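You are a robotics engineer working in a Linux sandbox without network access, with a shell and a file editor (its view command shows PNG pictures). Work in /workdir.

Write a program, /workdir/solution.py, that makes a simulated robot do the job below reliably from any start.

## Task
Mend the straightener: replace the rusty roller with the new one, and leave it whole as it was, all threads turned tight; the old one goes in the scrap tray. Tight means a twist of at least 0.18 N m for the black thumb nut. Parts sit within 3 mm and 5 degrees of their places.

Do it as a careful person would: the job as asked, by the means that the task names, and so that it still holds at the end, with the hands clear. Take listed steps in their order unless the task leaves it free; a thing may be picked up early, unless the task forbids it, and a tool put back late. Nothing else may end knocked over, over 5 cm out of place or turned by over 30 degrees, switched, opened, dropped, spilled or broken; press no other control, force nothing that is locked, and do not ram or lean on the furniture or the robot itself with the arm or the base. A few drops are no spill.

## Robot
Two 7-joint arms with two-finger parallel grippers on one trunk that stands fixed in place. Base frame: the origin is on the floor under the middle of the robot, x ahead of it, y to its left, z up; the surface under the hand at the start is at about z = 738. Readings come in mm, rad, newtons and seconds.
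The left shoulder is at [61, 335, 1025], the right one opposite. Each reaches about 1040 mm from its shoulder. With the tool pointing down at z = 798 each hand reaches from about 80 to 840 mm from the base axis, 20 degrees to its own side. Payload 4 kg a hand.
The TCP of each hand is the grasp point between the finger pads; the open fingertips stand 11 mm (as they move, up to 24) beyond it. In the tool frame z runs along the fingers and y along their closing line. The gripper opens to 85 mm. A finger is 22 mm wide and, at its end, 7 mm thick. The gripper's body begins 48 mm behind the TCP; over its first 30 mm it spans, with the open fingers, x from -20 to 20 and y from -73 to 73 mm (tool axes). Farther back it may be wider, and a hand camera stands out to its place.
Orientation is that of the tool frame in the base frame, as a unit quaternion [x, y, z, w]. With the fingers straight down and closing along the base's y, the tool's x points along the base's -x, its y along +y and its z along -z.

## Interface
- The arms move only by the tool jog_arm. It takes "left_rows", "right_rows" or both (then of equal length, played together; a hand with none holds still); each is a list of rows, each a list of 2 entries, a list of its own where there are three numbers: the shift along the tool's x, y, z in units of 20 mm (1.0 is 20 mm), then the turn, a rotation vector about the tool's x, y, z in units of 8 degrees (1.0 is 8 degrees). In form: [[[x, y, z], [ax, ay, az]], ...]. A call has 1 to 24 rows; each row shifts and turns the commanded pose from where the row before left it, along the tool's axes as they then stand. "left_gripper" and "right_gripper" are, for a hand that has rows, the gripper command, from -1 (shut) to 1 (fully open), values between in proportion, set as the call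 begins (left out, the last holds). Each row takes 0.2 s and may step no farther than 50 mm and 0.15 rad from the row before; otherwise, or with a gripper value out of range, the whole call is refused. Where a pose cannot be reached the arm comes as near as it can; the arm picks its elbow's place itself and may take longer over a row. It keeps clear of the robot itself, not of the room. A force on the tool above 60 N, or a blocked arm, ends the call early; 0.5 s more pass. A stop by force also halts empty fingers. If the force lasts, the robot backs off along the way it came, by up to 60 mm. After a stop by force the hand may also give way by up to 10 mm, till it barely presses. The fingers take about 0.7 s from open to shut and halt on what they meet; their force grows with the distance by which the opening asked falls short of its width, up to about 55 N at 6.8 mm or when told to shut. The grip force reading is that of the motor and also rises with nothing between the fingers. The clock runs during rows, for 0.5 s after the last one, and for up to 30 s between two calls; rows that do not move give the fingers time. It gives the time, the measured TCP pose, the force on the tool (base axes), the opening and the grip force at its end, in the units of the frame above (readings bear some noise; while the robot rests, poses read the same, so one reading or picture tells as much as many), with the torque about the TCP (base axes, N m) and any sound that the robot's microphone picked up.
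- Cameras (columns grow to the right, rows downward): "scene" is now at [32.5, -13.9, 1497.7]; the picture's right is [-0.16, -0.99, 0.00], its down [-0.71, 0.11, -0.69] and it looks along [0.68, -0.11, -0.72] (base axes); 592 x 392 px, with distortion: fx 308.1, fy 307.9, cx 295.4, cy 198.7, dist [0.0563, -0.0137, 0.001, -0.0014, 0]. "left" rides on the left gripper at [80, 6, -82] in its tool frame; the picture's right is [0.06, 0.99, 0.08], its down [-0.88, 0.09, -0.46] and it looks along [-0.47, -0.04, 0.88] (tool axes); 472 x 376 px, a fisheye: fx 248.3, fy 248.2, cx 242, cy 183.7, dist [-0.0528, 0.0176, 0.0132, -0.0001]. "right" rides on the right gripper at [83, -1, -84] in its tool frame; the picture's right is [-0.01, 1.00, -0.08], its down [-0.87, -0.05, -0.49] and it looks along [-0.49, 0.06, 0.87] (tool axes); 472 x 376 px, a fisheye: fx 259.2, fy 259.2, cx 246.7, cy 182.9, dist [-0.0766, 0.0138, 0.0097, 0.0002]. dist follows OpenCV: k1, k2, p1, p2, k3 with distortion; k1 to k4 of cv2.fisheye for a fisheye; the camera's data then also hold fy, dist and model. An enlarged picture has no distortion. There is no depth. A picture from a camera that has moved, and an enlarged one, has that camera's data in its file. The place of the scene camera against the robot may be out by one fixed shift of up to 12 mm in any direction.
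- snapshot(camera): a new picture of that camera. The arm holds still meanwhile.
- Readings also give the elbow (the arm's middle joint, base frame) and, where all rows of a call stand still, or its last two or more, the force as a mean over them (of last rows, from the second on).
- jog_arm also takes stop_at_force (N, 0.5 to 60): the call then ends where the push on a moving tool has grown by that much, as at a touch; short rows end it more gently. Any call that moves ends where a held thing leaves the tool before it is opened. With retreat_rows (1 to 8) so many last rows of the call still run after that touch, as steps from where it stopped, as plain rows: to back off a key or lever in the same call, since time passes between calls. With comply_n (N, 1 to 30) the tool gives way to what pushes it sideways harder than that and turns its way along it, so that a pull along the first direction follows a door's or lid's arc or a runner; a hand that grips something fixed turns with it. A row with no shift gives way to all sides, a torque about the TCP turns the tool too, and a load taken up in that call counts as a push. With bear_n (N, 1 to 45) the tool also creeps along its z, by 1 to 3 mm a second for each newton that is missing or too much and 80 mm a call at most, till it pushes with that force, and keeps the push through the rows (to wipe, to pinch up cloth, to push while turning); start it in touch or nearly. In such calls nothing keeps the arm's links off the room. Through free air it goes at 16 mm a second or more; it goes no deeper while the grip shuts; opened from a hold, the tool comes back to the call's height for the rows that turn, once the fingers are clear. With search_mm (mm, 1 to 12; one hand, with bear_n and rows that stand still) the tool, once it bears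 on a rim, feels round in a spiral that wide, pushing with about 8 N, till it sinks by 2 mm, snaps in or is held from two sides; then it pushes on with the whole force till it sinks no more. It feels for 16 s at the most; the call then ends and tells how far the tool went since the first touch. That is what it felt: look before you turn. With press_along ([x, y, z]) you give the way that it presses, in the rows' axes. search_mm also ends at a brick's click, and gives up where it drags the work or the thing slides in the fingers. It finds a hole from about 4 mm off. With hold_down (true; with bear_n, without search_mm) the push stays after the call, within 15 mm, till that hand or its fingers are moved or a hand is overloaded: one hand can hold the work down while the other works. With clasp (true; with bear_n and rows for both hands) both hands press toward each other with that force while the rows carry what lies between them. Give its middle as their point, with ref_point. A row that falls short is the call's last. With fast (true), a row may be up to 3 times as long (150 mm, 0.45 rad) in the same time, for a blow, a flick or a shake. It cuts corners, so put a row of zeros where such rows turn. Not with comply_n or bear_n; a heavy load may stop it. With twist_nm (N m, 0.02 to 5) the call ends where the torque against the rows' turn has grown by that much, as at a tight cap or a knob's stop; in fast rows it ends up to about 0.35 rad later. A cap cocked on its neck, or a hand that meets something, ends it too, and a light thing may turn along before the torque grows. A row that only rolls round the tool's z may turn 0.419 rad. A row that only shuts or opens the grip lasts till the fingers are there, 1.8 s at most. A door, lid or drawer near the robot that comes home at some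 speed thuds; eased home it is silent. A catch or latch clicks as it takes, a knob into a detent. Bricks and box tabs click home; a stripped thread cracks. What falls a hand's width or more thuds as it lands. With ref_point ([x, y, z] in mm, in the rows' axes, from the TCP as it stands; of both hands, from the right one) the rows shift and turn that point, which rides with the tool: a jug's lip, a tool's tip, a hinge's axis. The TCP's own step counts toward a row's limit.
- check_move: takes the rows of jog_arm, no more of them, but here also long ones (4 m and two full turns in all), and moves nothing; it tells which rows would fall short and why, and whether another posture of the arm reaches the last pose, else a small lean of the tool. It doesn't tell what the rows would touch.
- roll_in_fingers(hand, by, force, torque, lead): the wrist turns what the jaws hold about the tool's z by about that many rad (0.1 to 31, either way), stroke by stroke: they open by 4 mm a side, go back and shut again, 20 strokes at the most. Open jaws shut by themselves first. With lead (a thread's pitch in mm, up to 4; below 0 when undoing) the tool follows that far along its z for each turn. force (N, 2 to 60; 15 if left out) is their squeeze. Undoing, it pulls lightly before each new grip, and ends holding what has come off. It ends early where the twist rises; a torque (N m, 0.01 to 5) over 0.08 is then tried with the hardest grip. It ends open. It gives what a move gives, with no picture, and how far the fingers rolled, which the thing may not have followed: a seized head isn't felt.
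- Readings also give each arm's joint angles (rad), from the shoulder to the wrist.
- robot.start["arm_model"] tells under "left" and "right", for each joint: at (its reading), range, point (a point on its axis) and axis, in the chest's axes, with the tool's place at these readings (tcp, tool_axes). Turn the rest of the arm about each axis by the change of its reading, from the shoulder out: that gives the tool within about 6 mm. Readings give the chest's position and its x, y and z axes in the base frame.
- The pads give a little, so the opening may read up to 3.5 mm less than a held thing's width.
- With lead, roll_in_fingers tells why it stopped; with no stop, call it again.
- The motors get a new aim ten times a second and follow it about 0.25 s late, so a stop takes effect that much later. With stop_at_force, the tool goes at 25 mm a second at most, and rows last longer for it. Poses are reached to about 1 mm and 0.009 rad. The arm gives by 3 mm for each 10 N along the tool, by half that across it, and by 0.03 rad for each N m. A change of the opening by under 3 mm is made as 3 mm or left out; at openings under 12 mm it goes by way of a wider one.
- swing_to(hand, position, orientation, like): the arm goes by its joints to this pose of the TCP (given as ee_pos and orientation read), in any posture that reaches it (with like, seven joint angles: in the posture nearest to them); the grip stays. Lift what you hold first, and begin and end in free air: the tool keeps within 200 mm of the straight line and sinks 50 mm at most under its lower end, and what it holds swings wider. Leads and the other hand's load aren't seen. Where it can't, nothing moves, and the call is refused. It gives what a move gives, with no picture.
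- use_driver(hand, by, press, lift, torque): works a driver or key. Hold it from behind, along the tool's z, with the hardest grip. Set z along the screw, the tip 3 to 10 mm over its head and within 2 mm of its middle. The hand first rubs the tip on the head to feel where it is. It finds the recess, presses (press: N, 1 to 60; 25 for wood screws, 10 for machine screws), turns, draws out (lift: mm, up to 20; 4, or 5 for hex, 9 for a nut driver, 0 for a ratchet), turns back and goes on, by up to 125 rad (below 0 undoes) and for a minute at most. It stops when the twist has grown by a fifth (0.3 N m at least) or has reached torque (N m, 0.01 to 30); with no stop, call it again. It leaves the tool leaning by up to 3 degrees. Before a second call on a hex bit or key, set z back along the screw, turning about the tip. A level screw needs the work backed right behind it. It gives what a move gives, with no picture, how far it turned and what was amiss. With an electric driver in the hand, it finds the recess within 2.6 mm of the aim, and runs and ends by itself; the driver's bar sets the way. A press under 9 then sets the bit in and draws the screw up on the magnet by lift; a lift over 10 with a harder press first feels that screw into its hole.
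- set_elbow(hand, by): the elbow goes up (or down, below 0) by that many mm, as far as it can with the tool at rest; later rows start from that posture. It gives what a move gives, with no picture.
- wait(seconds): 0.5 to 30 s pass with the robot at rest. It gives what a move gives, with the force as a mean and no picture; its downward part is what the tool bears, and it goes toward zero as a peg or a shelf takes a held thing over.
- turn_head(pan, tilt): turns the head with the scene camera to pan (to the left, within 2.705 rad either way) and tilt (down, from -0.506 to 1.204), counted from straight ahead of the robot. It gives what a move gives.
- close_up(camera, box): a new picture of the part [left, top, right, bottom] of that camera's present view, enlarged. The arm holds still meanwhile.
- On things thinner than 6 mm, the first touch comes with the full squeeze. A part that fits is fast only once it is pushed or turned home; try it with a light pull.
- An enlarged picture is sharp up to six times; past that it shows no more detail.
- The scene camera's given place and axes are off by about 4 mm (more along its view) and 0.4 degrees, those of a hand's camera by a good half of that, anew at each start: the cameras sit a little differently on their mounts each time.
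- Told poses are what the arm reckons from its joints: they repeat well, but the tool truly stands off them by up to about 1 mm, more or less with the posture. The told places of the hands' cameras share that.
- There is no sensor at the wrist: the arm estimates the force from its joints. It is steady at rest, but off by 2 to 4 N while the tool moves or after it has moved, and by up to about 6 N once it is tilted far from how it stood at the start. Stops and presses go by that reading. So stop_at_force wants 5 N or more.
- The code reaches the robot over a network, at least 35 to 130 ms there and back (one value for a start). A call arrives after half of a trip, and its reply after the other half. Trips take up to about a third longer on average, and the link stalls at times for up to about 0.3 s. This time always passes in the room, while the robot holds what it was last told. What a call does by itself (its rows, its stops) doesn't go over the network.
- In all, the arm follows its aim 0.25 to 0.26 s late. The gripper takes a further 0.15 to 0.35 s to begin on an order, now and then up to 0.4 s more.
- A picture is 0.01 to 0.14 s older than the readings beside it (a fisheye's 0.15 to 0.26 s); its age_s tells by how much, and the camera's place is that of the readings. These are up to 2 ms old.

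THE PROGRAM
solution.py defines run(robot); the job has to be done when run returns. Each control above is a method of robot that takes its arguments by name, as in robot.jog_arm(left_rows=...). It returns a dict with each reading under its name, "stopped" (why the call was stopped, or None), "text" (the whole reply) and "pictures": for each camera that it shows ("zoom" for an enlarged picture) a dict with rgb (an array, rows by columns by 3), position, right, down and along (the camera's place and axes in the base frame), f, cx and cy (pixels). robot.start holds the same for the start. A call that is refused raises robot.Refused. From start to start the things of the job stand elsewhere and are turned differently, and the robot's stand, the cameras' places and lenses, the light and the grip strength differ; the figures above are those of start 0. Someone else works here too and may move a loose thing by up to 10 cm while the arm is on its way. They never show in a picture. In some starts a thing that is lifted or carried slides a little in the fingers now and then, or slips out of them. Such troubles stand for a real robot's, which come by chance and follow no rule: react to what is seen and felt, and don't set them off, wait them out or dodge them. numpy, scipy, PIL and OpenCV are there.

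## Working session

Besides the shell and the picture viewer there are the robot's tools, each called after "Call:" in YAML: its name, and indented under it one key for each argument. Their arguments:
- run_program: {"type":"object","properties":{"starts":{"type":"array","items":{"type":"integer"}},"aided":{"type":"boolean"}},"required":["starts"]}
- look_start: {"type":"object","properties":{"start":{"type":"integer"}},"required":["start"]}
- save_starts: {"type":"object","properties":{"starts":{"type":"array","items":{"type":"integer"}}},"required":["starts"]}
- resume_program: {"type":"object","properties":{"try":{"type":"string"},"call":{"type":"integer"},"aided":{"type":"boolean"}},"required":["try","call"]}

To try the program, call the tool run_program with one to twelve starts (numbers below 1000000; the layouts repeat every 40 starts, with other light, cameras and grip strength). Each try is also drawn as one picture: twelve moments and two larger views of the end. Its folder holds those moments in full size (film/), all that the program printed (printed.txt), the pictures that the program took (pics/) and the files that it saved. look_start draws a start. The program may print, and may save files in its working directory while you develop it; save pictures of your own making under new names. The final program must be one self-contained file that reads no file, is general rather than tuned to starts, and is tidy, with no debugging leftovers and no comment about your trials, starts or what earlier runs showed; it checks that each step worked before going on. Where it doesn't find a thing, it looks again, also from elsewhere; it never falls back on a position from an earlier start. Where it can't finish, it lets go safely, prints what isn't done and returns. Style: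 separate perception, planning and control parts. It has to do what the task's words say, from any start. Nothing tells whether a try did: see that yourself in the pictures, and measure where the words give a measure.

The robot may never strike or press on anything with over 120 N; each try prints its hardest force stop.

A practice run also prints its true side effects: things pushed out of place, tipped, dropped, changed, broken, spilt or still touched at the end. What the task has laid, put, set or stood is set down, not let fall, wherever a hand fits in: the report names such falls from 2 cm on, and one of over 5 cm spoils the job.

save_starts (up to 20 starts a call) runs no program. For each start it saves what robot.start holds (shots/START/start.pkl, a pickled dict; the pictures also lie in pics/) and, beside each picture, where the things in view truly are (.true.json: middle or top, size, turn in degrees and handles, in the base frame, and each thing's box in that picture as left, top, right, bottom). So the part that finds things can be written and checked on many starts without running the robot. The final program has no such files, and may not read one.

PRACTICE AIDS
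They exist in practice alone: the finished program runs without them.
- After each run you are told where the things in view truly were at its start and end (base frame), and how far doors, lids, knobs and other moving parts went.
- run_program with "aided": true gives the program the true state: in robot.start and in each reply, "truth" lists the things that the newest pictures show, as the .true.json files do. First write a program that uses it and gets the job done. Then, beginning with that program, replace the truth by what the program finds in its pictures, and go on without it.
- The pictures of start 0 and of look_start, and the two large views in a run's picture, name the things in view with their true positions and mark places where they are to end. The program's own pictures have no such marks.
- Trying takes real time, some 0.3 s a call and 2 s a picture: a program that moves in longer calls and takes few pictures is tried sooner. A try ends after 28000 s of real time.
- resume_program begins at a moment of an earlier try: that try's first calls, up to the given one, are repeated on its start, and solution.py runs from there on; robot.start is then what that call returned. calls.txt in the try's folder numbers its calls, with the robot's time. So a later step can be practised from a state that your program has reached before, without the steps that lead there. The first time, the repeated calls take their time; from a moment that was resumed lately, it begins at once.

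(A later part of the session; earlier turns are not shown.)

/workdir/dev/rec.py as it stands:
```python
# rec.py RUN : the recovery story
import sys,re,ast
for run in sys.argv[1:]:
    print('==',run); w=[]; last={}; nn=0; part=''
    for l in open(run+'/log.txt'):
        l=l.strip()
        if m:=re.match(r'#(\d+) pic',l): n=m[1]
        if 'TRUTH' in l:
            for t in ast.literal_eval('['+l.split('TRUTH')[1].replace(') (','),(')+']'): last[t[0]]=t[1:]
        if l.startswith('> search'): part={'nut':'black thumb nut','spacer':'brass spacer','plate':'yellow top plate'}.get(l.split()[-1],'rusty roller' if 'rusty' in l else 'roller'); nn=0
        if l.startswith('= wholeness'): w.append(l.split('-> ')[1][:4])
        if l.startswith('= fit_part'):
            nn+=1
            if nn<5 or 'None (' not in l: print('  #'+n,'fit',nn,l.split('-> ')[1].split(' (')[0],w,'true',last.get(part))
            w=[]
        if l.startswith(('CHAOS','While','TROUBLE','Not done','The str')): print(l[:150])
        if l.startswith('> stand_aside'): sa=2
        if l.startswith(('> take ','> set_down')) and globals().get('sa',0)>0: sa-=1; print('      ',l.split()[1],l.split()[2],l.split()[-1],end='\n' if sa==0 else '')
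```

Call:
run_program:
  starts: [0,1,2,3,4,5,6,7,8,9,10,11]
  aided: true

```text
start 0: the program ran to its end; ended at 1583 s after 924 calls; force stops 0; side effects: none; picture: runs/024_start0/film.png
truly, at the start (base frame, mm): roller middle [671.0, -329.0, 745.0], turned -80.0 degrees; roller middle [684.0, -141.0, 775.0], turned -102.0 degrees; roller middle [672.0, -192.0, 775.0], turned -102.0 degrees; yellow top plate middle [691.0, -169.0, 798.0], turned -102.0 degrees; black thumb nut middle [709.0, -90.0, 813.0], turned -167.0 degrees; black thumb nut middle [674.0, -249.0, 813.0], turned 63.0 degrees; scrap top [807.0, -26.0, 742.0], turned -90.0 degrees
truly, at the end (base frame, mm): roller middle [716.0, -121.0, 775.0], turned -46.0 degrees; roller middle [693.0, -224.0, 775.0], turned -102.0 degrees; roller middle [684.0, -141.0, 775.0], turned -102.0 degrees; roller middle [672.0, -192.0, 775.0], turned -102.0 degrees; brass spacer middle [672.0, -192.0, 787.0], turned -102.0 degrees; yellow top plate middle [692.0, -169.0, 798.0], turned -102.0 degrees; black thumb nut middle [709.0, -90.0, 812.0], turned 136.0 degrees; black thumb nut middle [674.0, -249.0, 812.0], turned 51.0 degrees; rusty roller middle [808.0, -26.0, 749.0], turned 54.0 degrees; scrap top [808.0, -26.0, 742.0], turned -90.0 degrees
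CHAOS drop first thumb nut at 0.10 [688. -85. 850.]
While trying to take the first thumb nut off: dropped
While trying to take the first thumb nut off: stopped in row 5 (right hand): the held thing left the tool; the commanded pose is now the measured one
CHAOS drop second thumb nut at 0.45 [ 546. -228.  851.]
While trying to take the second thumb nut off: dropped
CHAOS drop top plate at 0.62 [ 616. -152.  850.]
While trying to take the top plate off: dropped
CHAOS drop spacer at 0.95 [503. -77. 850.]
While trying to take its spacer off: dropped
CHAOS drop rusty roller at 0.37 [758. -40. 956.]
While trying to put the rusty roller in the scrap tray: dropped
While trying to put the rusty roller in the scrap tray: stopped in row 10 (right hand): the held thing left the tool; the commanded pose is now the measured one
While trying to put the new roller on: stopped in row 3 (right hand): the held thing left the tool; the commanded pose is now the measured one
CHAOS drop new roller at 0.37 [ 719. -269.  850.]
While trying to put the new roller on: dropped
The first thumb nut is down and tight with 0.38 N m.
The second thumb nut is down and tight with 0.37 N m.
The straightener is mended.

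start 1: the program ran to its end; ended at 1604 s after 881 calls; force stops 0; side effects: st nut1 was dropped, not set down; picture: runs/024_start1/film.png
truly, at the start (base frame, mm): roller middle [623.0, -47.0, 785.0], turned -95.0 degrees; roller middle [562.0, -289.0, 754.0], turned 102.0 degrees; yellow top plate middle [635.0, -75.0, 808.0], turned -95.0 degrees; black thumb nut middle [642.0, 6.0, 822.0], turned 135.0 degrees; black thumb nut middle [627.0, -157.0, 822.0], turned -95.0 degrees; rusty roller middle [619.0, -100.0, 785.0], turned -95.0 degrees; scrap top [652.0, 127.0, 751.0], turned -118.0 degrees; scrap tray middle [652.0, 127.0, 761.0], turned -118.0 degrees
truly, at the end (base frame, mm): roller middle [653.0, -24.0, 785.0], turned -95.0 degrees; brass spacer middle [653.0, -24.0, 797.0], turned -95.0 degrees; roller middle [648.0, -76.0, 785.0], turned -95.0 degrees; brass spacer middle [648.0, -76.0, 797.0], turned -95.0 degrees; roller middle [644.0, -129.0, 785.0], turned -95.0 degrees; brass spacer middle [644.0, -129.0, 797.0], turned -95.0 degrees; roller middle [623.0, -47.0, 785.0], turned -95.0 degrees; brass spacer middle [623.0, -47.0, 797.0], turned -95.0 degrees; roller middle [292.0, -460.0, 761.0], turned 40.0 degrees; brass spacer middle [544.0, -93.0, 752.0], turned -79.0 degrees; yellow top plate middle [480.0, 11.0, 752.0], turned -95.0 degrees; black thumb nut middle [414.0, -135.0, 756.0], turned 129.0 degrees; black thumb nut middle [535.0, -139.0, 756.0], turned 123.0 degrees; rusty roller middle [654.0, 126.0, 758.0], turned 32.0 degrees; scrap top [652.0, 127.0, 751.0], turned -118.0 degrees
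CHAOS drop first thumb nut at 0.48 [540.  16. 859.]
While trying to take the first thumb nut off: dropped
CHAOS drop second thumb nut at 0.09 [ 604. -157.  859.]
While trying to take the second thumb nut off: dropped
CHAOS drop spacer at 0.12 [589. -96. 859.]
While trying to take its spacer off: dropped
While trying to put the rusty roller in the scrap tray: the right hand did not get to its goal
CHAOS drop new roller at 0.95 [ 614. -109.  859.]
While trying to put the new roller on: dropped
solution.py:480: RuntimeWarning: invalid value encountered in sqrt
  weights = -abs(runs) * np.exp(2j * np.angle(runs)) / np.sqrt(abs(runs).sum() * girth)
solution.py:480: RuntimeWarning: invalid value encountered in divide
  weights = -abs(runs) * np.exp(2j * np.angle(runs)) / np.sqrt(abs(runs).sum() * girth)
While trying to put the new roller on: the new roller is not seen
While trying to put the new roller on: the new roller is not seen
While trying to put the new roller on: the new roller is not seen
While trying to put the new roller on: the new roller is not seen
While trying to put the new roller on: the right hand did not get to its goal
While trying to put the new roller on: the right hand did not get to its goal
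Not done: put the new roller on; put the spacer on; put the top plate on; screw the first thumb nut tight; screw the second thumb nut tight

start 2: the program ran to its end; ended at 1375 s after 823 calls; force stops 0; side effects: none; picture: runs/024_start2/film.png
truly, at the start (base frame, mm): roller middle [815.0, -249.0, 739.0], turned -138.0 degrees; roller middle [669.0, -99.0, 769.0], turned -81.0 degrees; roller middle [676.0, -151.0, 769.0], turned -81.0 degrees; yellow top plate middle [686.0, -123.0, 793.0], turned -81.0 degrees; black thumb nut middle [674.0, -43.0, 806.0], turned -81.0 degrees; black thumb nut middle [698.0, -204.0, 807.0], turned 122.0 degrees; scrap top [796.0, 185.0, 736.0], turned -86.0 degrees; scrap tray middle [796.0, 185.0, 747.0], turned -86.0 degrees
truly, at the end (base frame, mm): 
CHAOS drop first thumb nut at 0.59 [549. -61. 845.]
While trying to take the first thumb nut off: dropped
CHAOS drop spacer at 0.43 [ 608. -135.  845.]
While trying to take its spacer off: dropped
CHAOS drop rusty roller at 0.48 [ 592. -135.  845.]
While trying to put the rusty roller in the scrap tray: dropped
While trying to put the rusty roller in the scrap tray: stopped in row 13 (right hand): the held thing left the tool; the commanded pose is now the measured one
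While trying to put the rusty roller in the scrap tray: stopped in row 4 (left hand): the held thing left the tool; the commanded pose is now the measured one
CHAOS drop new roller at 0.14 [ 798. -231.  844.]
While trying to put the new roller on: dropped
While trying to put the top plate on: stopped in row 3 (right hand): the held thing left the tool; the commanded pose is now the measured one
While trying to put the top plate on: the top plate is not seen on its seat
CHAOS drop top plate at 0.04 [ 582. -229.  846.]
While trying to put the top plate on: dropped
While trying to put the top plate on: the top plate is not seen on its seat
While trying to put the top plate on: the top plate is not seen on its seat
While trying to put the top plate on: stopped in row 3 (right hand): the held thing left the tool; the commanded pose is now the measured one
The first thumb nut is down and tight with 0.41 N m.
CHAOS drop second thumb nut at 0.93 [ 684. -206.  845.]
While trying to screw the second thumb nut tight: dropped
While trying to screw the second thumb nut tight: stopped in row 3 (right hand): the held thing left the tool; the commanded pose is now the measured one
The second thumb nut is down and tight with 0.39 N m.
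The straightener is mended.

start 3: the program ran to its end; ended at 1168 s after 638 calls; force stops 0; side effects: none; picture: runs/024_start3/film.png
truly, at the start (base frame, mm): roller middle [588.0, -109.0, 772.0], turned -97.0 degrees; roller middle [645.0, -242.0, 739.0], turned -63.0 degrees; yellow top plate middle [599.0, -139.0, 798.0], turned -97.0 degrees; black thumb nut middle [610.0, -51.0, 813.0], turned 68.0 degrees; black thumb nut middle [589.0, -227.0, 814.0], turned 135.0 degrees; rusty roller middle [581.0, -166.0, 772.0], turned -97.0 degrees; scrap top [678.0, 137.0, 735.0], turned -108.0 degrees; scrap tray middle [678.0, 137.0, 746.0], turned -108.0 degrees
truly, at the end (base frame, mm): roller middle [607.0, -199.0, 772.0], turned -97.0 degrees; roller middle [588.0, -109.0, 772.0], turned -97.0 degrees; brass spacer middle [588.0, -109.0, 785.0], turned -97.0 degrees; roller middle [581.0, -166.0, 772.0], turned -113.0 degrees; brass spacer middle [581.0, -166.0, 785.0], turned -129.0 degrees; yellow top plate middle [600.0, -139.0, 798.0], turned -97.0 degrees; black thumb nut middle [610.0, -51.0, 812.0], turned -99.0 degrees; black thumb nut middle [589.0, -227.0, 812.0], turned -112.0 degrees; rusty roller middle [680.0, 137.0, 743.0], turned -58.0 degrees; scrap top [678.0, 137.0, 735.0], turned -108.0 degrees
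CHAOS drop second thumb nut at 0.89 [ 399. -205.  852.]
While trying to take the second thumb nut off: dropped
CHAOS drop top plate at 0.68 [525. -58. 852.]
While trying to take the top plate off: dropped
CHAOS drop spacer at 0.68 [ 435. -149.  852.]
While trying to take its spacer off: dropped
CHAOS drop rusty roller at 0.95 [ 376. -144.  852.]
While trying to put the rusty roller in the scrap tray: dropped
CHAOS drop new roller at 0.96 [ 583. -170.  851.]
While trying to put the new roller on: dropped
The first thumb nut is down and tight with 0.38 N m.
The second thumb nut is down and tight with 0.43 N m.
The straightener is mended.

start 4: the program ran to its end; ended at 1265 s after 701 calls; force stops 0; side effects: none; picture: runs/024_start4/film.png
truly, at the start (base frame, mm): roller middle [627.0, -54.0, 741.0], turned 51.0 degrees; roller middle [706.0, -66.0, 771.0], turned -99.0 degrees; brass spacer middle [706.0, -66.0, 783.0], turned -99.0 degrees; roller middle [697.0, -118.0, 771.0], turned -99.0 degrees; yellow top plate middle [715.0, -95.0, 794.0], turned -99.0 degrees; black thumb nut middle [728.0, -15.0, 808.0], turned -99.0 degrees; black thumb nut middle [701.0, -175.0, 809.0], turned 118.0 degrees; scrap top [727.0, 162.0, 738.0], turned -90.0 degrees; scrap tray middle [727.0, 162.0, 749.0], turned -90.0 degrees
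truly, at the end (base frame, mm): roller middle [737.0, -45.0, 771.0], turned 98.0 degrees; roller middle [720.0, -149.0, 771.0], turned -99.0 degrees; roller middle [706.0, -66.0, 771.0], turned -99.0 degrees; brass spacer middle [706.0, -66.0, 783.0], turned -99.0 degrees; roller middle [697.0, -118.0, 771.0], turned -99.0 degrees; yellow top plate middle [715.0, -94.0, 794.0], turned -99.0 degrees; black thumb nut middle [728.0, -15.0, 808.0], turned 153.0 degrees; black thumb nut middle [701.0, -175.0, 808.0], turned -89.0 degrees; rusty roller middle [726.0, 160.0, 745.0], turned -80.0 degrees; scrap top [727.0, 162.0, 738.0], turned -90.0 degrees
CHAOS drop first thumb nut at 0.62 [596.   7. 846.]
While trying to take the first thumb nut off: dropped
CHAOS drop second thumb nut at 0.26 [ 654. -181.  846.]
While trying to take the second thumb nut off: dropped
CHAOS drop top plate at 0.91 [561.  20. 846.]
While trying to take the top plate off: dropped
CHAOS drop spacer at 0.95 [489. -14. 846.]
While trying to take its spacer off: dropped
CHAOS drop rusty roller at 0.93 [497.  58. 846.]
While trying to put the rusty roller in the scrap tray: dropped
The first thumb nut is down and tight with 0.43 N m.
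The second thumb nut is down and tight with 0.37 N m.
The straightener is mended.

start 5: the program ran to its end; ended at 1345 s after 762 calls; force stops 0; side effects: none; picture: runs/024_start5/film.png
truly, at the start (base frame, mm): roller middle [672.0, -172.0, 776.0], turned -99.0 degrees; roller middle [540.0, -391.0, 746.0], turned 82.0 degrees; yellow top plate middle [682.0, -200.0, 799.0], turned -99.0 degrees; black thumb nut middle [694.0, -121.0, 813.0], turned -15.0 degrees; black thumb nut middle [670.0, -279.0, 812.0], turned -99.0 degrees; rusty roller middle [664.0, -224.0, 776.0], turned -99.0 degrees; scrap top [771.0, 126.0, 743.0], turned -113.0 degrees; leaflet middle [844.0, -248.0, 863.0], turned -98.0 degrees; scrap tray middle [771.0, 126.0, 754.0], turned -113.0 degrees
truly, at the end (base frame, mm): roller middle [687.0, -253.0, 776.0], turned -99.0 degrees; roller middle [672.0, -172.0, 776.0], turned -99.0 degrees; brass spacer middle [672.0, -172.0, 788.0], turned -99.0 degrees; roller middle [665.0, -224.0, 776.0], turned 79.0 degrees; brass spacer middle [665.0, -224.0, 788.0], turned -121.0 degrees; yellow top plate middle [682.0, -200.0, 799.0], turned -98.0 degrees; black thumb nut middle [694.0, -121.0, 812.0], turned -170.0 degrees; black thumb nut middle [670.0, -279.0, 812.0], turned -163.0 degrees; rusty roller middle [772.0, 128.0, 750.0], turned -57.0 degrees; scrap top [771.0, 126.0, 743.0], turned -113.0 degrees
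CHAOS drop first thumb nut at 0.42 [ 604. -107.  851.]
While trying to take the first thumb nut off: dropped
While trying to take the second thumb nut off: stopped in row 14 (right hand): the held thing left the tool; the commanded pose is now the measured one
CHAOS drop top plate at 0.97 [518. -80. 850.]
While trying to take the top plate off: dropped
CHAOS drop spacer at 0.53 [ 535. -206.  851.]
While trying to take its spacer off: dropped
CHAOS drop rusty roller at 0.83 [ 461. -186.  851.]
While trying to put the rusty roller in the scrap tray: dropped
While trying to put the rusty roller in the scrap tray: stopped in row 8 (left hand): the held thing left the tool; the commanded pose is now the measured one
CHAOS drop new roller at 0.00 [ 540. -391.  851.]
While trying to put the new roller on: dropped
The first thumb nut is down and tight with 0.39 N m.
While trying to screw the second thumb nut tight: stopped in row 10 (right hand): the held thing left the tool; the commanded pose is now the measured one
CHAOS drop second thumb nut at 0.86 [ 657. -277.  850.]
While trying to screw the second thumb nut tight: dropped
While trying to screw the second thumb nut tight: stopped in row 8 (right hand): the held thing left the tool; the commanded pose is now the measured one
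The second thumb nut is down and tight with 0.39 N m.
The straightener is mended.

start 6: the program ran to its end; ended at 1467 s after 748 calls; force stops 0; side effects: none; picture: runs/024_start6/film.png
truly, at the start (base frame, mm): roller middle [673.0, -23.0, 785.0], turned -78.0 degrees; yellow top plate middle [694.0, -48.0, 810.0], turned -78.0 degrees; black thumb nut middle [675.0, 38.0, 825.0], turned 23.0 degrees; black thumb nut middle [712.0, -133.0, 824.0], turned -78.0 degrees; rusty roller middle [685.0, -79.0, 785.0], turned -78.0 degrees; scrap top [663.0, 169.0, 748.0], turned -99.0 degrees; scrap tray middle [663.0, 169.0, 759.0], turned -99.0 degrees
truly, at the end (base frame, mm): roller middle [720.0, -101.0, 785.0], turned -78.0 degrees; roller middle [673.0, -23.0, 785.0], turned -78.0 degrees; roller middle [685.0, -79.0, 785.0], turned 93.0 degrees; yellow top plate middle [694.0, -49.0, 810.0], turned -78.0 degrees; black thumb nut middle [675.0, 38.0, 824.0], turned -5.0 degrees; black thumb nut middle [712.0, -133.0, 824.0], turned 85.0 degrees; rusty roller middle [664.0, 173.0, 756.0], turned -88.0 degrees; scrap top [663.0, 169.0, 748.0], turned -99.0 degrees
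CHAOS drop spacer at 0.44 [585. -99. 864.]
While trying to take its spacer off: dropped
CHAOS drop rusty roller at 0.81 [ 512. -106.  863.]
While trying to put the rusty roller in the scrap tray: dropped
While trying to put the top plate on: the fingers met something on the way down
CHAOS drop first thumb nut at 0.85 [643.  30. 864.]
While trying to screw the first thumb nut tight: dropped
The first thumb nut is down and tight with 0.38 N m.
The second thumb nut is down and tight with 0.39 N m.
The straightener is mended.

start 7: the program ran to its end; ended at 1088 s after 617 calls; force stops 0; side effects: st bar was dropped, not set down; picture: runs/024_start7/film.png
truly, at the start (base frame, mm): roller middle [597.0, -115.0, 779.0], turned -97.0 degrees; roller middle [524.0, -97.0, 745.0], turned -92.0 degrees; yellow top plate middle [608.0, -147.0, 806.0], turned -97.0 degrees; black thumb nut middle [620.0, -56.0, 821.0], turned -97.0 degrees; black thumb nut middle [597.0, -238.0, 821.0], turned -97.0 degrees; rusty roller middle [589.0, -175.0, 779.0], turned -97.0 degrees; scrap top [681.0, 181.0, 741.0], turned -65.0 degrees; scrap tray middle [681.0, 181.0, 752.0], turned -65.0 degrees
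truly, at the end (base frame, mm): roller middle [631.0, -90.0, 779.0], turned -97.0 degrees; brass spacer middle [631.0, -90.0, 793.0], turned -97.0 degrees; roller middle [624.0, -149.0, 779.0], turned -97.0 degrees; brass spacer middle [624.0, -149.0, 793.0], turned -97.0 degrees; roller middle [616.0, -208.0, 779.0], turned -97.0 degrees; brass spacer middle [616.0, -208.0, 793.0], turned -97.0 degrees; roller middle [597.0, -115.0, 779.0], turned -97.0 degrees; brass spacer middle [597.0, -115.0, 793.0], turned -97.0 degrees; roller middle [524.0, -97.0, 745.0], turned -92.0 degrees; brass spacer middle [376.0, -134.0, 743.0], turned -67.0 degrees; yellow top plate middle [469.0, -47.0, 743.0], turned -96.0 degrees; black thumb nut middle [383.0, -211.0, 747.0], turned 37.0 degrees; black thumb nut middle [309.0, -212.0, 747.0], turned 162.0 degrees; rusty roller middle [338.0, -286.0, 745.0], turned -67.0 degrees; scrap top [681.0, 181.0, 741.0], turned -65.0 degrees
CHAOS drop first thumb nut at 0.10 [600. -54. 862.]
While trying to take the first thumb nut off: dropped
CHAOS drop second thumb nut at 0.23 [ 547. -250.  861.]
While trying to take the second thumb nut off: dropped
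While trying to take the second thumb nut off: the second thumb nut is not in the fingers
CHAOS drop top plate at 0.83 [469. -48. 862.]
While trying to take the top plate off: dropped
CHAOS drop rusty roller at 0.50 [475.  27. 862.]
While trying to put the rusty roller in the scrap tray: dropped
While trying to put the rusty roller in the scrap tray: the left hand did not get to its goal
While trying to put the rusty roller in the scrap tray: the left hand did not get to its goal
While trying to put the rusty roller in the scrap tray: the left hand did not get to its goal
While trying to put the rusty roller in the scrap tray: the left hand did not get to its goal
While trying to put the rusty roller in the scrap tray: the left hand did not get to its goal
While trying to put the rusty roller in the scrap tray: the left hand did not get to its goal
Not done: put the rusty roller in the scrap tray; put the new roller on; put the spacer on; put the top plate on; screw the first thumb nut tight; screw the second thumb nut tight

start 8: the program ran to its end; ended at 1262 s after 773 calls; force stops 0; side effects: st bar was dropped, not set down; picture: runs/024_start8/film.png
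truly, at the start (base frame, mm): roller middle [765.0, -178.0, 754.0], turned 103.0 degrees; roller middle [652.0, -184.0, 784.0], turned -105.0 degrees; roller middle [638.0, -235.0, 784.0], turned -105.0 degrees; yellow top plate middle [658.0, -213.0, 807.0], turned -105.0 degrees; black thumb nut middle [679.0, -134.0, 822.0], turned 128.0 degrees; black thumb nut middle [638.0, -291.0, 821.0], turned -105.0 degrees; scrap top [803.0, 0.0, 751.0], turned -131.0 degrees
truly, at the end (base frame, mm): 
CHAOS drop first thumb nut at 0.80 [511. -90. 859.]
While trying to take the first thumb nut off: dropped
CHAOS drop spacer at 0.86 [ 481. -118.  859.]
While trying to take its spacer off: dropped
CHAOS drop rusty roller at 0.68 [513. -97. 860.]
While trying to put the rusty roller in the scrap tray: dropped
While trying to put the rusty roller in the scrap tray: the rusty roller is not seen
CHAOS drop new roller at 0.83 [ 699. -167.  859.]
While trying to put the new roller on: dropped
CHAOS drop top plate at 0.39 [ 584. -230.  859.]
While trying to put the top plate on: dropped
While trying to put the top plate on: the right hand did not get to its goal
While trying to put the top plate on: the top plate is not seen
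While trying to put the top plate on: the top plate is not seen
While trying to put the top plate on: the top plate is not seen
While trying to put the top plate on: the top plate is not seen
While trying to put the top plate on: the top plate is not seen
Not done: put the top plate on; screw the first thumb nut tight; screw the second thumb nut tight

start 9: the program ran to its end; ended at 1869 s after 1050 calls; force stops 0; side effects: none; picture: runs/024_start9/film.png
truly, at the start (base frame, mm): roller middle [608.0, -468.0, 749.0], turned 180.0 degrees; roller middle [628.0, -164.0, 784.0], turned -99.0 degrees; roller middle [618.0, -224.0, 784.0], turned -99.0 degrees; brass spacer middle [618.0, -224.0, 798.0], turned -99.0 degrees; yellow top plate middle [638.0, -197.0, 810.0], turned -99.0 degrees; black thumb nut middle [653.0, -105.0, 826.0], turned -99.0 degrees; black thumb nut middle [624.0, -288.0, 826.0], turned -99.0 degrees; scrap top [591.0, 110.0, 745.0], turned -78.0 degrees; scrap tray middle [591.0, 110.0, 755.0], turned -78.0 degrees
truly, at the end (base frame, mm): roller middle [644.0, -259.0, 784.0], turned -73.0 degrees; roller middle [628.0, -164.0, 784.0], turned -99.0 degrees; roller middle [618.0, -224.0, 784.0], turned -99.0 degrees; brass spacer middle [618.0, -224.0, 798.0], turned -99.0 degrees; yellow top plate middle [639.0, -196.0, 810.0], turned -99.0 degrees; black thumb nut middle [653.0, -105.0, 826.0], turned 128.0 degrees; black thumb nut middle [624.0, -288.0, 826.0], turned 40.0 degrees; rusty roller middle [592.0, 110.0, 753.0], turned -21.0 degrees; scrap top [591.0, 110.0, 745.0], turned -78.0 degrees
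CHAOS drop top plate at 0.54 [ 572. -186.  865.]
While trying to take the top plate off: dropped
CHAOS drop rusty roller at 0.06 [ 640. -237.  866.]
While trying to put the rusty roller in the scrap tray: dropped
While trying to put the rusty roller in the scrap tray: the right hand did not get to its goal
While trying to put the rusty roller in the scrap tray: the fingers met something on the way down
While trying to put the rusty roller in the scrap tray: the fingers met something on the way down
While trying to put the rusty roller in the scrap tray: the rusty roller is not seen
CHAOS drop new roller at 0.14 [ 613. -438.  865.]
While trying to put the new roller on: dropped
CHAOS drop first thumb nut at 0.94 [ 640. -103.  866.]
While trying to screw the first thumb nut tight: dropped
The first thumb nut is down and tight with 0.40 N m.
CHAOS drop second thumb nut at 0.62 [ 543. -275.  866.]
While trying to screw the second thumb nut tight: dropped
The second thumb nut is down and tight with 0.42 N m.
The straightener is mended.

start 10: the program ran to its end; ended at 1190 s after 653 calls; force stops 0; side effects: none; picture: runs/024_start10/film.png
truly, at the start (base frame, mm): roller middle [643.0, -232.0, 741.0], turned 94.0 degrees; roller middle [682.0, -44.0, 773.0], turned -94.0 degrees; roller middle [678.0, -100.0, 773.0], turned -94.0 degrees; brass spacer middle [678.0, -100.0, 786.0], turned -94.0 degrees; yellow top plate middle [694.0, -73.0, 798.0], turned -94.0 degrees; black thumb nut middle [700.0, 13.0, 812.0], turned -94.0 degrees; black thumb nut middle [689.0, -159.0, 814.0], turned 129.0 degrees; scrap top [676.0, 172.0, 738.0], turned -110.0 degrees; scrap tray middle [676.0, 172.0, 749.0], turned -110.0 degrees
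truly, at the end (base frame, mm): roller middle [705.0, -130.0, 773.0], turned 176.0 degrees; roller middle [682.0, -44.0, 773.0], turned -94.0 degrees; brass spacer middle [682.0, -44.0, 786.0], turned -94.0 degrees; roller middle [678.0, -100.0, 773.0], turned -94.0 degrees; brass spacer middle [678.0, -100.0, 786.0], turned -94.0 degrees; yellow top plate middle [694.0, -73.0, 798.0], turned -94.0 degrees; black thumb nut middle [700.0, 13.0, 812.0], turned 78.0 degrees; black thumb nut middle [689.0, -159.0, 812.0], turned -50.0 degrees; rusty roller middle [677.0, 173.0, 745.0], turned -69.0 degrees; scrap top [676.0, 172.0, 738.0], turned -110.0 degrees
While trying to take the first thumb nut off: stopped in row 13 (right hand): the held thing left the tool; the commanded pose is now the measured one
While trying to take the first thumb nut off: stopped in row 5 (right hand): the held thing left the tool; the commanded pose is now the measured one
CHAOS drop spacer at 0.36 [ 628. -110.  851.]
While trying to take its spacer off: dropped
CHAOS drop rusty roller at 0.62 [562. -94. 851.]
While trying to put the rusty roller in the scrap tray: dropped
While trying to put the rusty roller in the scrap tray: stopped in row 3 (right hand): the held thing left the tool; the commanded pose is now the measured one
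CHAOS drop first thumb nut at 0.07 [ 489. -135.  851.]
While trying to screw the first thumb nut tight: dropped
The first thumb nut is down and tight with 0.40 N m.
The second thumb nut is down and tight with 0.42 N m.
The straightener is mended.

start 11: the program ran to its end; ended at 957 s after 552 calls; force stops 0; side effects: none; picture: runs/024_start11/film.png
truly, at the start (base frame, mm): roller middle [541.0, -62.0, 745.0], turned -101.0 degrees; roller middle [593.0, 24.0, 780.0], turned -87.0 degrees; brass spacer middle [593.0, 24.0, 793.0], turned -87.0 degrees; roller middle [596.0, -37.0, 780.0], turned -87.0 degrees; brass spacer middle [596.0, -37.0, 793.0], turned -87.0 degrees; yellow top plate middle [610.0, -6.0, 806.0], turned -87.0 degrees; black thumb nut middle [605.0, 87.0, 823.0], turned -13.0 degrees; black thumb nut middle [616.0, -98.0, 822.0], turned 87.0 degrees; scrap top [546.0, 234.0, 741.0], turned -32.0 degrees; scrap tray middle [546.0, 234.0, 752.0], turned -32.0 degrees
truly, at the end (base frame, mm): roller middle [625.0, -5.0, 780.0], turned -130.0 degrees; roller middle [629.0, -65.0, 780.0], turned -87.0 degrees; roller middle [593.0, 23.0, 780.0], turned -87.0 degrees; brass spacer middle [593.0, 23.0, 793.0], turned -87.0 degrees; roller middle [597.0, -37.0, 780.0], turned -87.0 degrees; brass spacer middle [597.0, -37.0, 793.0], turned -87.0 degrees; yellow top plate middle [611.0, -5.0, 806.0], turned 93.0 degrees; black thumb nut middle [605.0, 87.0, 821.0], turned 5.0 degrees; black thumb nut middle [616.0, -98.0, 821.0], turned -51.0 degrees; rusty roller middle [546.0, 234.0, 749.0], turned 110.0 degrees; scrap top [546.0, 234.0, 741.0], turned -32.0 degrees; scrap tray middle [546.0, 234.0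, 752.0], turned -32.0 degrees
CHAOS drop top plate at 0.03 [600.  -6. 861.]
While trying to take the top plate off: dropped
While trying to take the top plate off: the right hand did not get to its goal
CHAOS drop spacer at 0.51 [517. -11. 861.]
While trying to take its spacer off: dropped
CHAOS drop rusty roller at 0.29 [593.  52. 861.]
While trying to put the rusty roller in the scrap tray: dropped
The first thumb nut is down and tight with 0.38 N m.
CHAOS drop second thumb nut at 0.15 [ 434. -110.  861.]
While trying to screw the second thumb nut tight: dropped
The second thumb nut is down and tight with 0.41 N m.
The straightener is mended.
```

```bash
cd /workdir && for s in 1 7 8 9 11; do echo "=== $s"; grep -n -B4 "did not get to its goal" runs/024_start$s/log.txt | cut -c1-230 | head -24; done
```

```text
=== 1
451-    #254 474s mv [ 619.3 -100.1  859.1] S(-93,12) e [-0.6  0.4 -1. ] [ 0.  -0.2 -0. ] F [-0.4 -0.5 -1.4] Tz 0.03 w 28.3  [ 0.7  1.   0.5  1.  -0.2  1.4 -1.9]
452-  > find_tray right
453-   !! ['right hand out of reach, approached as far as the arm can: row 4 (row 4: joint 4 at its end (1 is at the shoulder); short by 16.0 mm and 0.017 rad)']
454-   #255 476s mv [616.6  80.6 858.8] S(-93,17) e [ -0.3 -51.4  -0.5] [ 0.  -1.9  0.1] F [-0.7 -0.2  0.1] Tz 0.05 w 28.3  [ 0.7  1.4  0.5  0.  -0.3  2.  -2.2]
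455:While trying to put the rusty roller in the scrap tray: the right hand did not get to its goal
--
1665-    > drag right [891.58, -74.69, 789.69] S(17,30) [45.0, 0.0, 0.0]
1666-     > touch right [891.58, -74.69, 789.69] S(17,30)
1667-      #876 1594s mv [891.6 -74.7 859.1] S(17,30) e [-0.1  0.2  0.4] [-0.2 -0.  -0.1] F [ 0.6 -0.4 -1.7] Tz 0.15 w 0.0  
1668-      #877 1595s mv [891.6 -74.7 825.4] S(17,31) e [-0.1  3.8 10.7] [0. 0. 0.] F [-2.9  3.3  7.4] Tz 0.24 w 0.0  [ 0.2  1.2 -0.3  0.5  0.3  0.9 -0.1]
1669:While trying to put the new roller on: the right hand did not get to its goal
1670- > clear_hands 
1671-  #878 1597s jaws 10 w 10.1 0.0 F [-0.7  1.1  1.5] Tz 0.24 0.15 
1672-  #879 1598s mv [891.4 -70.9 859.1] S(17,30) e [  0.8  -3.8 -10.4] [ 0.2 -0.   0.1] F [ 0.9  0.5 -2.6] Tz 0.08 w 10.1  [ 0.2  1.2 -0.3  0.5  0.3  0.9 -0.1]
1673:While trying to put the new roller on: the right hand did not get to its goal
=== 7
1021-  = make_ready  -> [S(-66,0),S(-13,0)] (0.3s)
1022-  > take left rusty roller P([ 337.05 -285.19  737.89],None) S(-66,0)
1023-   !! ['left hand out of reach, approached as far as the arm can: row 1 (row 1: the arm would meet the other arm; short by 8.0 mm and 0.0 rad)']
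1024-   #519 947s mv [ 337.  -285.2  861.6] S(-66,0) e [-1.9  8.4 -0.1] [ 0.1  0.1 -0.3] F [0.  1.1 0.1] Tz 0.12 w 40.9  
1025:While trying to put the rusty roller in the scrap tray: the left hand did not get to its goal
--
1059-   #528 964s mv [ 337.3 -285.3  861.6] S(-66,0) e [-3.3  6.7 -0.2] [ 0.  -0.2  0.3] F [-0.6  2.2  0.3] Tz 0.06 w 40.9  
1060-   > reach_round left roller P([ 337.35 -285.3   737.89],None) S(-66,0)
1061-   !! ['left hand out of reach, approached as far as the arm can: row 1 (row 1: the arm would meet the other arm; short by 5.0 mm and 0.0 rad)']
1062-    #529 965s mv [ 337.3 -285.3  777.9] S(-66,-0) e [-3.4  6.3 59.6] [-0.1 -0.1  0.3] F [0.  0.8 0.4] Tz 0.1 w 40.9  [ 1.   1.1 -0.6  0.8  0.5  1.4 -0.2]
1063:While trying to put the rusty roller in the scrap tray: the left hand did not get to its goal
--
1128-   #554 997s mv [ 337.2 -285.5  861.6] S(-66,0) e [-3.   6.4 -0.2] [ 0.  -0.2 -0.2] F [-1.   1.1 -1.8] Tz 0.11 w 40.9  
1129-   > reach_round left roller P([ 337.19 -285.47  737.89],None) S(-66,0)
1130-   !! ['left hand out of reach, approached as far as the arm can: row 1 (row 1: the arm would meet the other arm; short by 6.0 mm and 0.0 rad)']
1131-    #555 998s mv [ 337.2 -285.5  777.9] S(-66,-0) e [-2.5  6.1 61.6] [-0.1 -0.1 -0.2] F [-1.4  2.2 -0.1] Tz 0.06 w 40.9  [ 0.9  1.1 -0.7  0.7  0.6  1.4 -0.3]
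1132:While trying to put the rusty roller in the scrap tray: the left hand did not get to its goal
--
1197-   #580 1032s mv [ 337.  -285.2  861.6] S(-66,0) e [-2.9  5.1 -0.2] [0.2 0.  0. ] F [-0.5  1.9  1.2] Tz 0.1 w 40.9  
1198-   > reach_round left roller P([ 337.01 -285.18  737.89],None) S(-66,0)
1199-   !! ['left hand out of reach, approached as far as the arm can: row 1 (row 1: the arm would meet the other arm; short by 7.0 mm and 0.0 rad)']
1200-    #581 1032s mv [ 337.  -285.2  777.9] S(-66,0) e [-1.8  4.8 62.9] [ 0.2  0.1 -0.1] F [-0.1 -0.2 -2.4] Tz 0.07 w 40.9  [ 0.9  1.1 -0.7  0.7  0.6  1.4 -0.3]
1201:While trying to put the rusty roller in the scrap tray: the left hand did not get to its goal
--
=== 8
1023-      #518 902s mv [ 584.3 -229.8  788.1] S(11,0) e [ 0.7 -0.3  0.8] [-0.1  0.1  0. ] F [-1.6  0.3 -0.4] Tz -0.06 w 0.0  [ 0.1  0.8 -0.2  1.5  0.2  0.9 -0.1]
1024-      #520 907s mv [ 584.5 -229.9  738.1] S(11,0) e [-0.   0.2 24.8] [-0.   0.1  0. ] F [-2.3 -2.2  0.1] Tz 0.15 w 0.0 4 (right hand): the force on the tool changed by as much as  
1025-     = touch  -> 756.90 (0.0s)
1026-     #521 912s mv [ 541.  -218.2  762.9] S(11,0) e [  0.3   0.2 -10.2] [-0.1 -0.  -0. ] F [ 2.2 -1.2  5.3] Tz 0.04 w 0.0  
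1027:While trying to put the top plate on: the right hand did not get to its goal
=== 9
466-     = level_stances  -> [S(47,0)] (0.2s)
467-     > take right rusty roller P([ 775.08 -259.67  757.05],None,tilt 90 to 85) S(115,-15)
468-   !! ['right hand out of reach, approached as far as the arm can: row 11 (row 11: joint 4 at its end (1 is at the shoulder); short by 15.0 mm and 0.122 rad)']
469-      #265 475s mv [ 775.8 -251.6  865.5] S(79,3) e [-13.1 -28.5  65.2] [-1.5  3.  36.2] F [0.2 1.7 2.1] Tz 0.08 w 10.1  [ 0.   1.2  0.2  0.  -0.3  1.9  1.3]
470:While trying to put the rusty roller in the scrap tray: the right hand did not get to its goal
=== 11
259-      #163 323s mv [536.8 -16.5 743.8] S(33,0) e [-0.   0.6 24.3] [0.1 0.  0.2] F [-1.8  0.8  1.5] Tz 0.03 w 0.0 4 (right hand): the force on the tool changed by as much as  
260-     = touch  -> 762.10 (0.0s)
261-     #164 328s mv [505.   15.3 768.1] S(33,0) e [ 4.9 -2.4 -3.3] [-0.5  0.3  0.1] F [ 1.5 -2.8  9.4] Tz -0.03 w 0.0  
262-     #165 330s mv [509.9  12.9 861.3] S(33,0) e [-4.2  1.7 -7.3] [0.3 0.  0. ] F [-0.4  1.2  0.4] Tz -0.01 w 0.0  [ 0.5  0.8 -0.3  1.3  0.2  1.1 -0.2]
263:While trying to take the top plate off: the right hand did not get to its goal
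```

```bash
cd /workdir && sed -n 435,475p runs/024_start1/log.txt | cut -c1-230; dev/py dev/rec.py runs/024_start1 | cut -c1-220 | tail -40
```

```text
   > level_stances right spacer [P([544.95 -93.37 746.55],None)] [0,3,6,9,12,16,20,25,30]
   = level_stances  -> [S(26,0)] (0.2s)
  = make_ready  -> [S(26,0)] (0.7s)
= attempt  -> True (1.2s)
> attempt put the rusty roller in the scrap tray 
 > scrap 
  > level_stances right rusty roller [P([ 619.31 -100.05  776.73],None),P([654.56 134.35 750.55],None)] [0,3,6,9,12]
  = level_stances  -> [S(-93,12),S(33,12)] (0.8s)
  > take right rusty roller P([ 619.31 -100.05  776.73],None) S(-93,12)
   #249 466s mv [ 619.3 -100.1  859.1] S(-93,12) e [0.5 0.6 0.2] [ 0.  -0.1  0. ] F [-1.4 -0.4 -1.7] Tz 0.05 w 36.9  
   > reach_round right roller P([ 619.31 -100.05  776.73],None) S(-93,12)
    #250 466s mv [ 619.3 -100.1  817. ] S(-93,12) e [-0.1 -0.5 -0.1] [ 0.  -0.1 -0. ] F [-0.2  0.   0.1] Tz 0.1 w 36.9  [ 0.7  1.   0.5  1.  -0.2  1.3 -1.9]
    #251 469s mv [ 619.3 -100.1  787. ] S(-93,12) e [ 0.2 -0.2 -0.7] [ 0.  -0.1 -0. ] F [-0.8 -1.3  0.2] Tz 0.3 w 36.9  
   #252 470s jaws 0 w 28.3 75.4 F [-0.9 -1.   0.7] Tz 0.3 0.27 
   > lift right rusty roller P([ 619.54 -100.07  776.73],None) False
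    #253 473s mv [ 619.3 -100.1  822.2] S(-93,12) e [-0.3  0.  -0.4] [ 0.  -0.1 -0. ] F [-1.1 -0.1 -2.1] Tz -0.04 w 28.3  
    #254 474s mv [ 619.3 -100.1  859.1] S(-93,12) e [-0.6  0.4 -1. ] [ 0.  -0.2 -0. ] F [-0.4 -0.5 -1.4] Tz 0.03 w 28.3  [ 0.7  1.   0.5  1.  -0.2  1.4 -1.9]
  > find_tray right
   !! ['right hand out of reach, approached as far as the arm can: row 4 (row 4: joint 4 at its end (1 is at the shoulder); short by 16.0 mm and 0.017 rad)']
   #255 476s mv [616.6  80.6 858.8] S(-93,17) e [ -0.3 -51.4  -0.5] [ 0.  -1.9  0.1] F [-0.7 -0.2  0.1] Tz 0.05 w 28.3  [ 0.7  1.4  0.5  0.  -0.3  2.  -2.2]
While trying to put the rusty roller in the scrap tray: the right hand did not get to its goal
 > clear_hands 
  > give_up_hold right
   #256 477s jaws 0 w 28.3 75.5 F [-0.7  0.1  0.2] Tz 0.05 0.05 
   #257 478s mv [616.4  29.2 864.7] S(-93,17) e [-0.2 -0.8 -0.2] [ 0.2 -0.   0. ] F [-1.3 -0.3 -0.8] Tz 0.1 w 28.3  
   #258 481s mv [616.4  29.2 869.1] S(-93,17) e [-0.1 -0.9  0.5] [ 0.3 -0.3 -0. ] F [-2.4  0.3 -1.5] Tz 0.05 w 28.3  
   > lay_aside right
    > level_stances right rusty roller [P([390.26 -64.95 746.55],None)] [12.00]
    = level_stances  -> [S(4,12)] (0.1s)
    > set_down right P([390.26 -64.95 746.55],None) S(4,12)
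     > carry_over right P([390.26 -64.95 746.55],None) S(4,12)
      #259 484s mv [390.2 -64.9 859.1] S(4,12) e [-0.   0.3 -0.5] [0.1 0.2 0.3] F [ 0.5 -0.7 -2.9] Tz 0.04 w 28.3  
     = carry_over  -> [390.22, -64.94, 756.6] (0.0s)
     #260 489s mv [390.2 -64.9 764.6] S(4,12) e [ 1.6  0.3 -1.3] [0.1 0.3 0.3] F [ 0.4  0.1 -1.3] Tz 0.11 w 28.3  
     #261 491s mv [390.2 -64.9 746.6] S(4,12) e [ 1.6  0.4 10.1] [0.1 0.3 0.3] F [ 1.6  0.2 -0.8] Tz 0.02 w 28.3 8 (right hand): the force on the tool changed by as much as  
     > let_go right P([390.26 -64.95 746.55],None)
      #262 492s jaws 38 w 38.0 0.2 F [ 1.7  0.  -1. ] Tz 0.02 0.02 
      #263 494s mv [390.2 -64.9 859.1] S(4,12) e [1.1 0.4 0.7] [0.3 0.3 0.3] F [ 0.4 -0.7 -1.4] Tz 0.09 w 38.0  [ 0.9  0.4  0.2  2.   0.1  0.6 -0.8]
    = set_down  -> True (0.0s)
  #264 496s mv [ 275. -360. 1045.] S(0,0) e [-0.5 -0.1 -1.1] [ 0.5  0.2 -0.1] F [ 0.8  0.9 -1. ] Tz -0.11 w 38.0  
 > scrap 
  #122 fit 1 [0.35,P([ 415.52 -134.69  746.55],None)] ['0.35', '0.48'] true ((414.0, -135.0, 756.0), 129.0, 0)
CHAOS drop second thumb nut at 0.09 [ 604. -157.  859.]
While trying to take the second thumb nut off: dropped
  #199 fit 1 [0.39,P([ 536.68 -138.5   746.55],None)] ['0.39', '0.46'] true ((535.0, -139.0, 756.0), 123.0, 0)
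CHAOS drop spacer at 0.12 [589. -96. 859.]
While trying to take its spacer off: dropped
  #245 fit 1 [1.00,P([544.63 -92.55 746.55],None)] [] true ((544.0, -93.0, 752.0), -79.0, 180)
While trying to put the rusty roller in the scrap tray: the right hand did not get to its goal
CHAOS drop new roller at 0.95 [ 614. -109.  859.]
While trying to put the new roller on: dropped
  #321 fit 1 None ['0.09', '0.48'] true ((292.0, -460.0, 761.0), 40.0, 90)
  #327 fit 2 None ['0.01', '-0.0'] true ((292.0, -460.0, 761.0), 40.0, 90)
  #336 fit 3 None ['0.00', '0.02'] true ((292.0, -460.0, 761.0), 40.0, 90)
  #348 fit 4 None ['-0.0', '0.01'] true ((292.0, -460.0, 761.0), 40.0, 90)
  #369 fit 7 [0.20,P([882.94 -69.63 773.68],None,tilt 82 to -32)] ['0.42', '0.20'] true ((292.0, -460.0, 761.0), 40.0, 90)
While trying to put the new roller on: the new roller is not seen
  #440 fit 1 [0.42,P([ 644.3  -129.54  774.99],None)] ['0.45', '0.42'] true ((292.0, -460.0, 761.0), 40.0, 90)
  #449 fit 2 None ['0.02', '0.38'] true ((292.0, -460.0, 761.0), 40.0, 90)
  #458 fit 3 None ['-0.0', '0.08'] true ((292.0, -460.0, 761.0), 40.0, 90)
  #467 fit 4 None ['0.48', '0.15'] true ((292.0, -460.0, 761.0), 40.0, 90)
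  #515 fit 10 [0.29,P([ 289.31 -452.85  748.26],None,tilt 90 to -51)] ['0.29', '0.41'] true ((292.0, -460.0, 761.0), 40.0, 90)
While trying to put the new roller on: the new roller is not seen
  #577 fit 1 None ['-0.0', '-0.0'] true ((292.0, -460.0, 761.0), 40.0, 90)
  #586 fit 2 None ['0.00', '0.11'] true ((292.0, -460.0, 761.0), 40.0, 90)
  #595 fit 3 None ['0.45', '0.18'] true ((292.0, -460.0, 761.0), 40.0, 90)
  #604 fit 4 None ['0.11', '0.04'] true ((292.0, -460.0, 761.0), 40.0, 90)
While trying to put the new roller on: the new roller is not seen
  #684 fit 1 [0.24,P([ 643.16 -130.61  774.73],None)] ['0.24', '0.36'] true ((292.0, -460.0, 761.0), 40.0, 90)
  #693 fit 2 None ['0.09', '0.09'] true ((292.0, -460.0, 761.0), 40.0, 90)
  #702 fit 3 None ['0.06', '0.06'] true ((292.0, -460.0, 761.0), 40.0, 90)
  #711 fit 4 None ['0.45', '0.16'] true ((292.0, -460.0, 761.0), 40.0, 90)
While trying to put the new roller on: the new roller is not seen
  #824 fit 1 [0.42,P([ 644.67 -129.43  774.87],None)] ['0.51', '0.42'] true ((292.0, -460.0, 761.0), 40.0, 90)
  #836 fit 2 None ['-0.0', '0.02'] true ((292.0, -460.0, 761.0), 40.0, 90)
  #845 fit 3 None ['0.48', '0.12'] true ((292.0, -460.0, 761.0), 40.0, 90)
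  #854 fit 4 None ['0.08', '0.03'] true ((292.0, -460.0, 761.0), 40.0, 90)
  #875 fit 7 [0.25,P([886.21 -70.83 771.46],None,tilt 69 to -36)] ['0.36', '0.25'] true ((292.0, -460.0, 761.0), 40.0, 90)
While trying to put the new roller on: the right hand did not get to its goal
While trying to put the new roller on: the right hand did not get to its goal
Not done: put the new roller on; put the spacer on; put the top plate on; screw the first thumb nut tight; screw the second thumb nut tight
```

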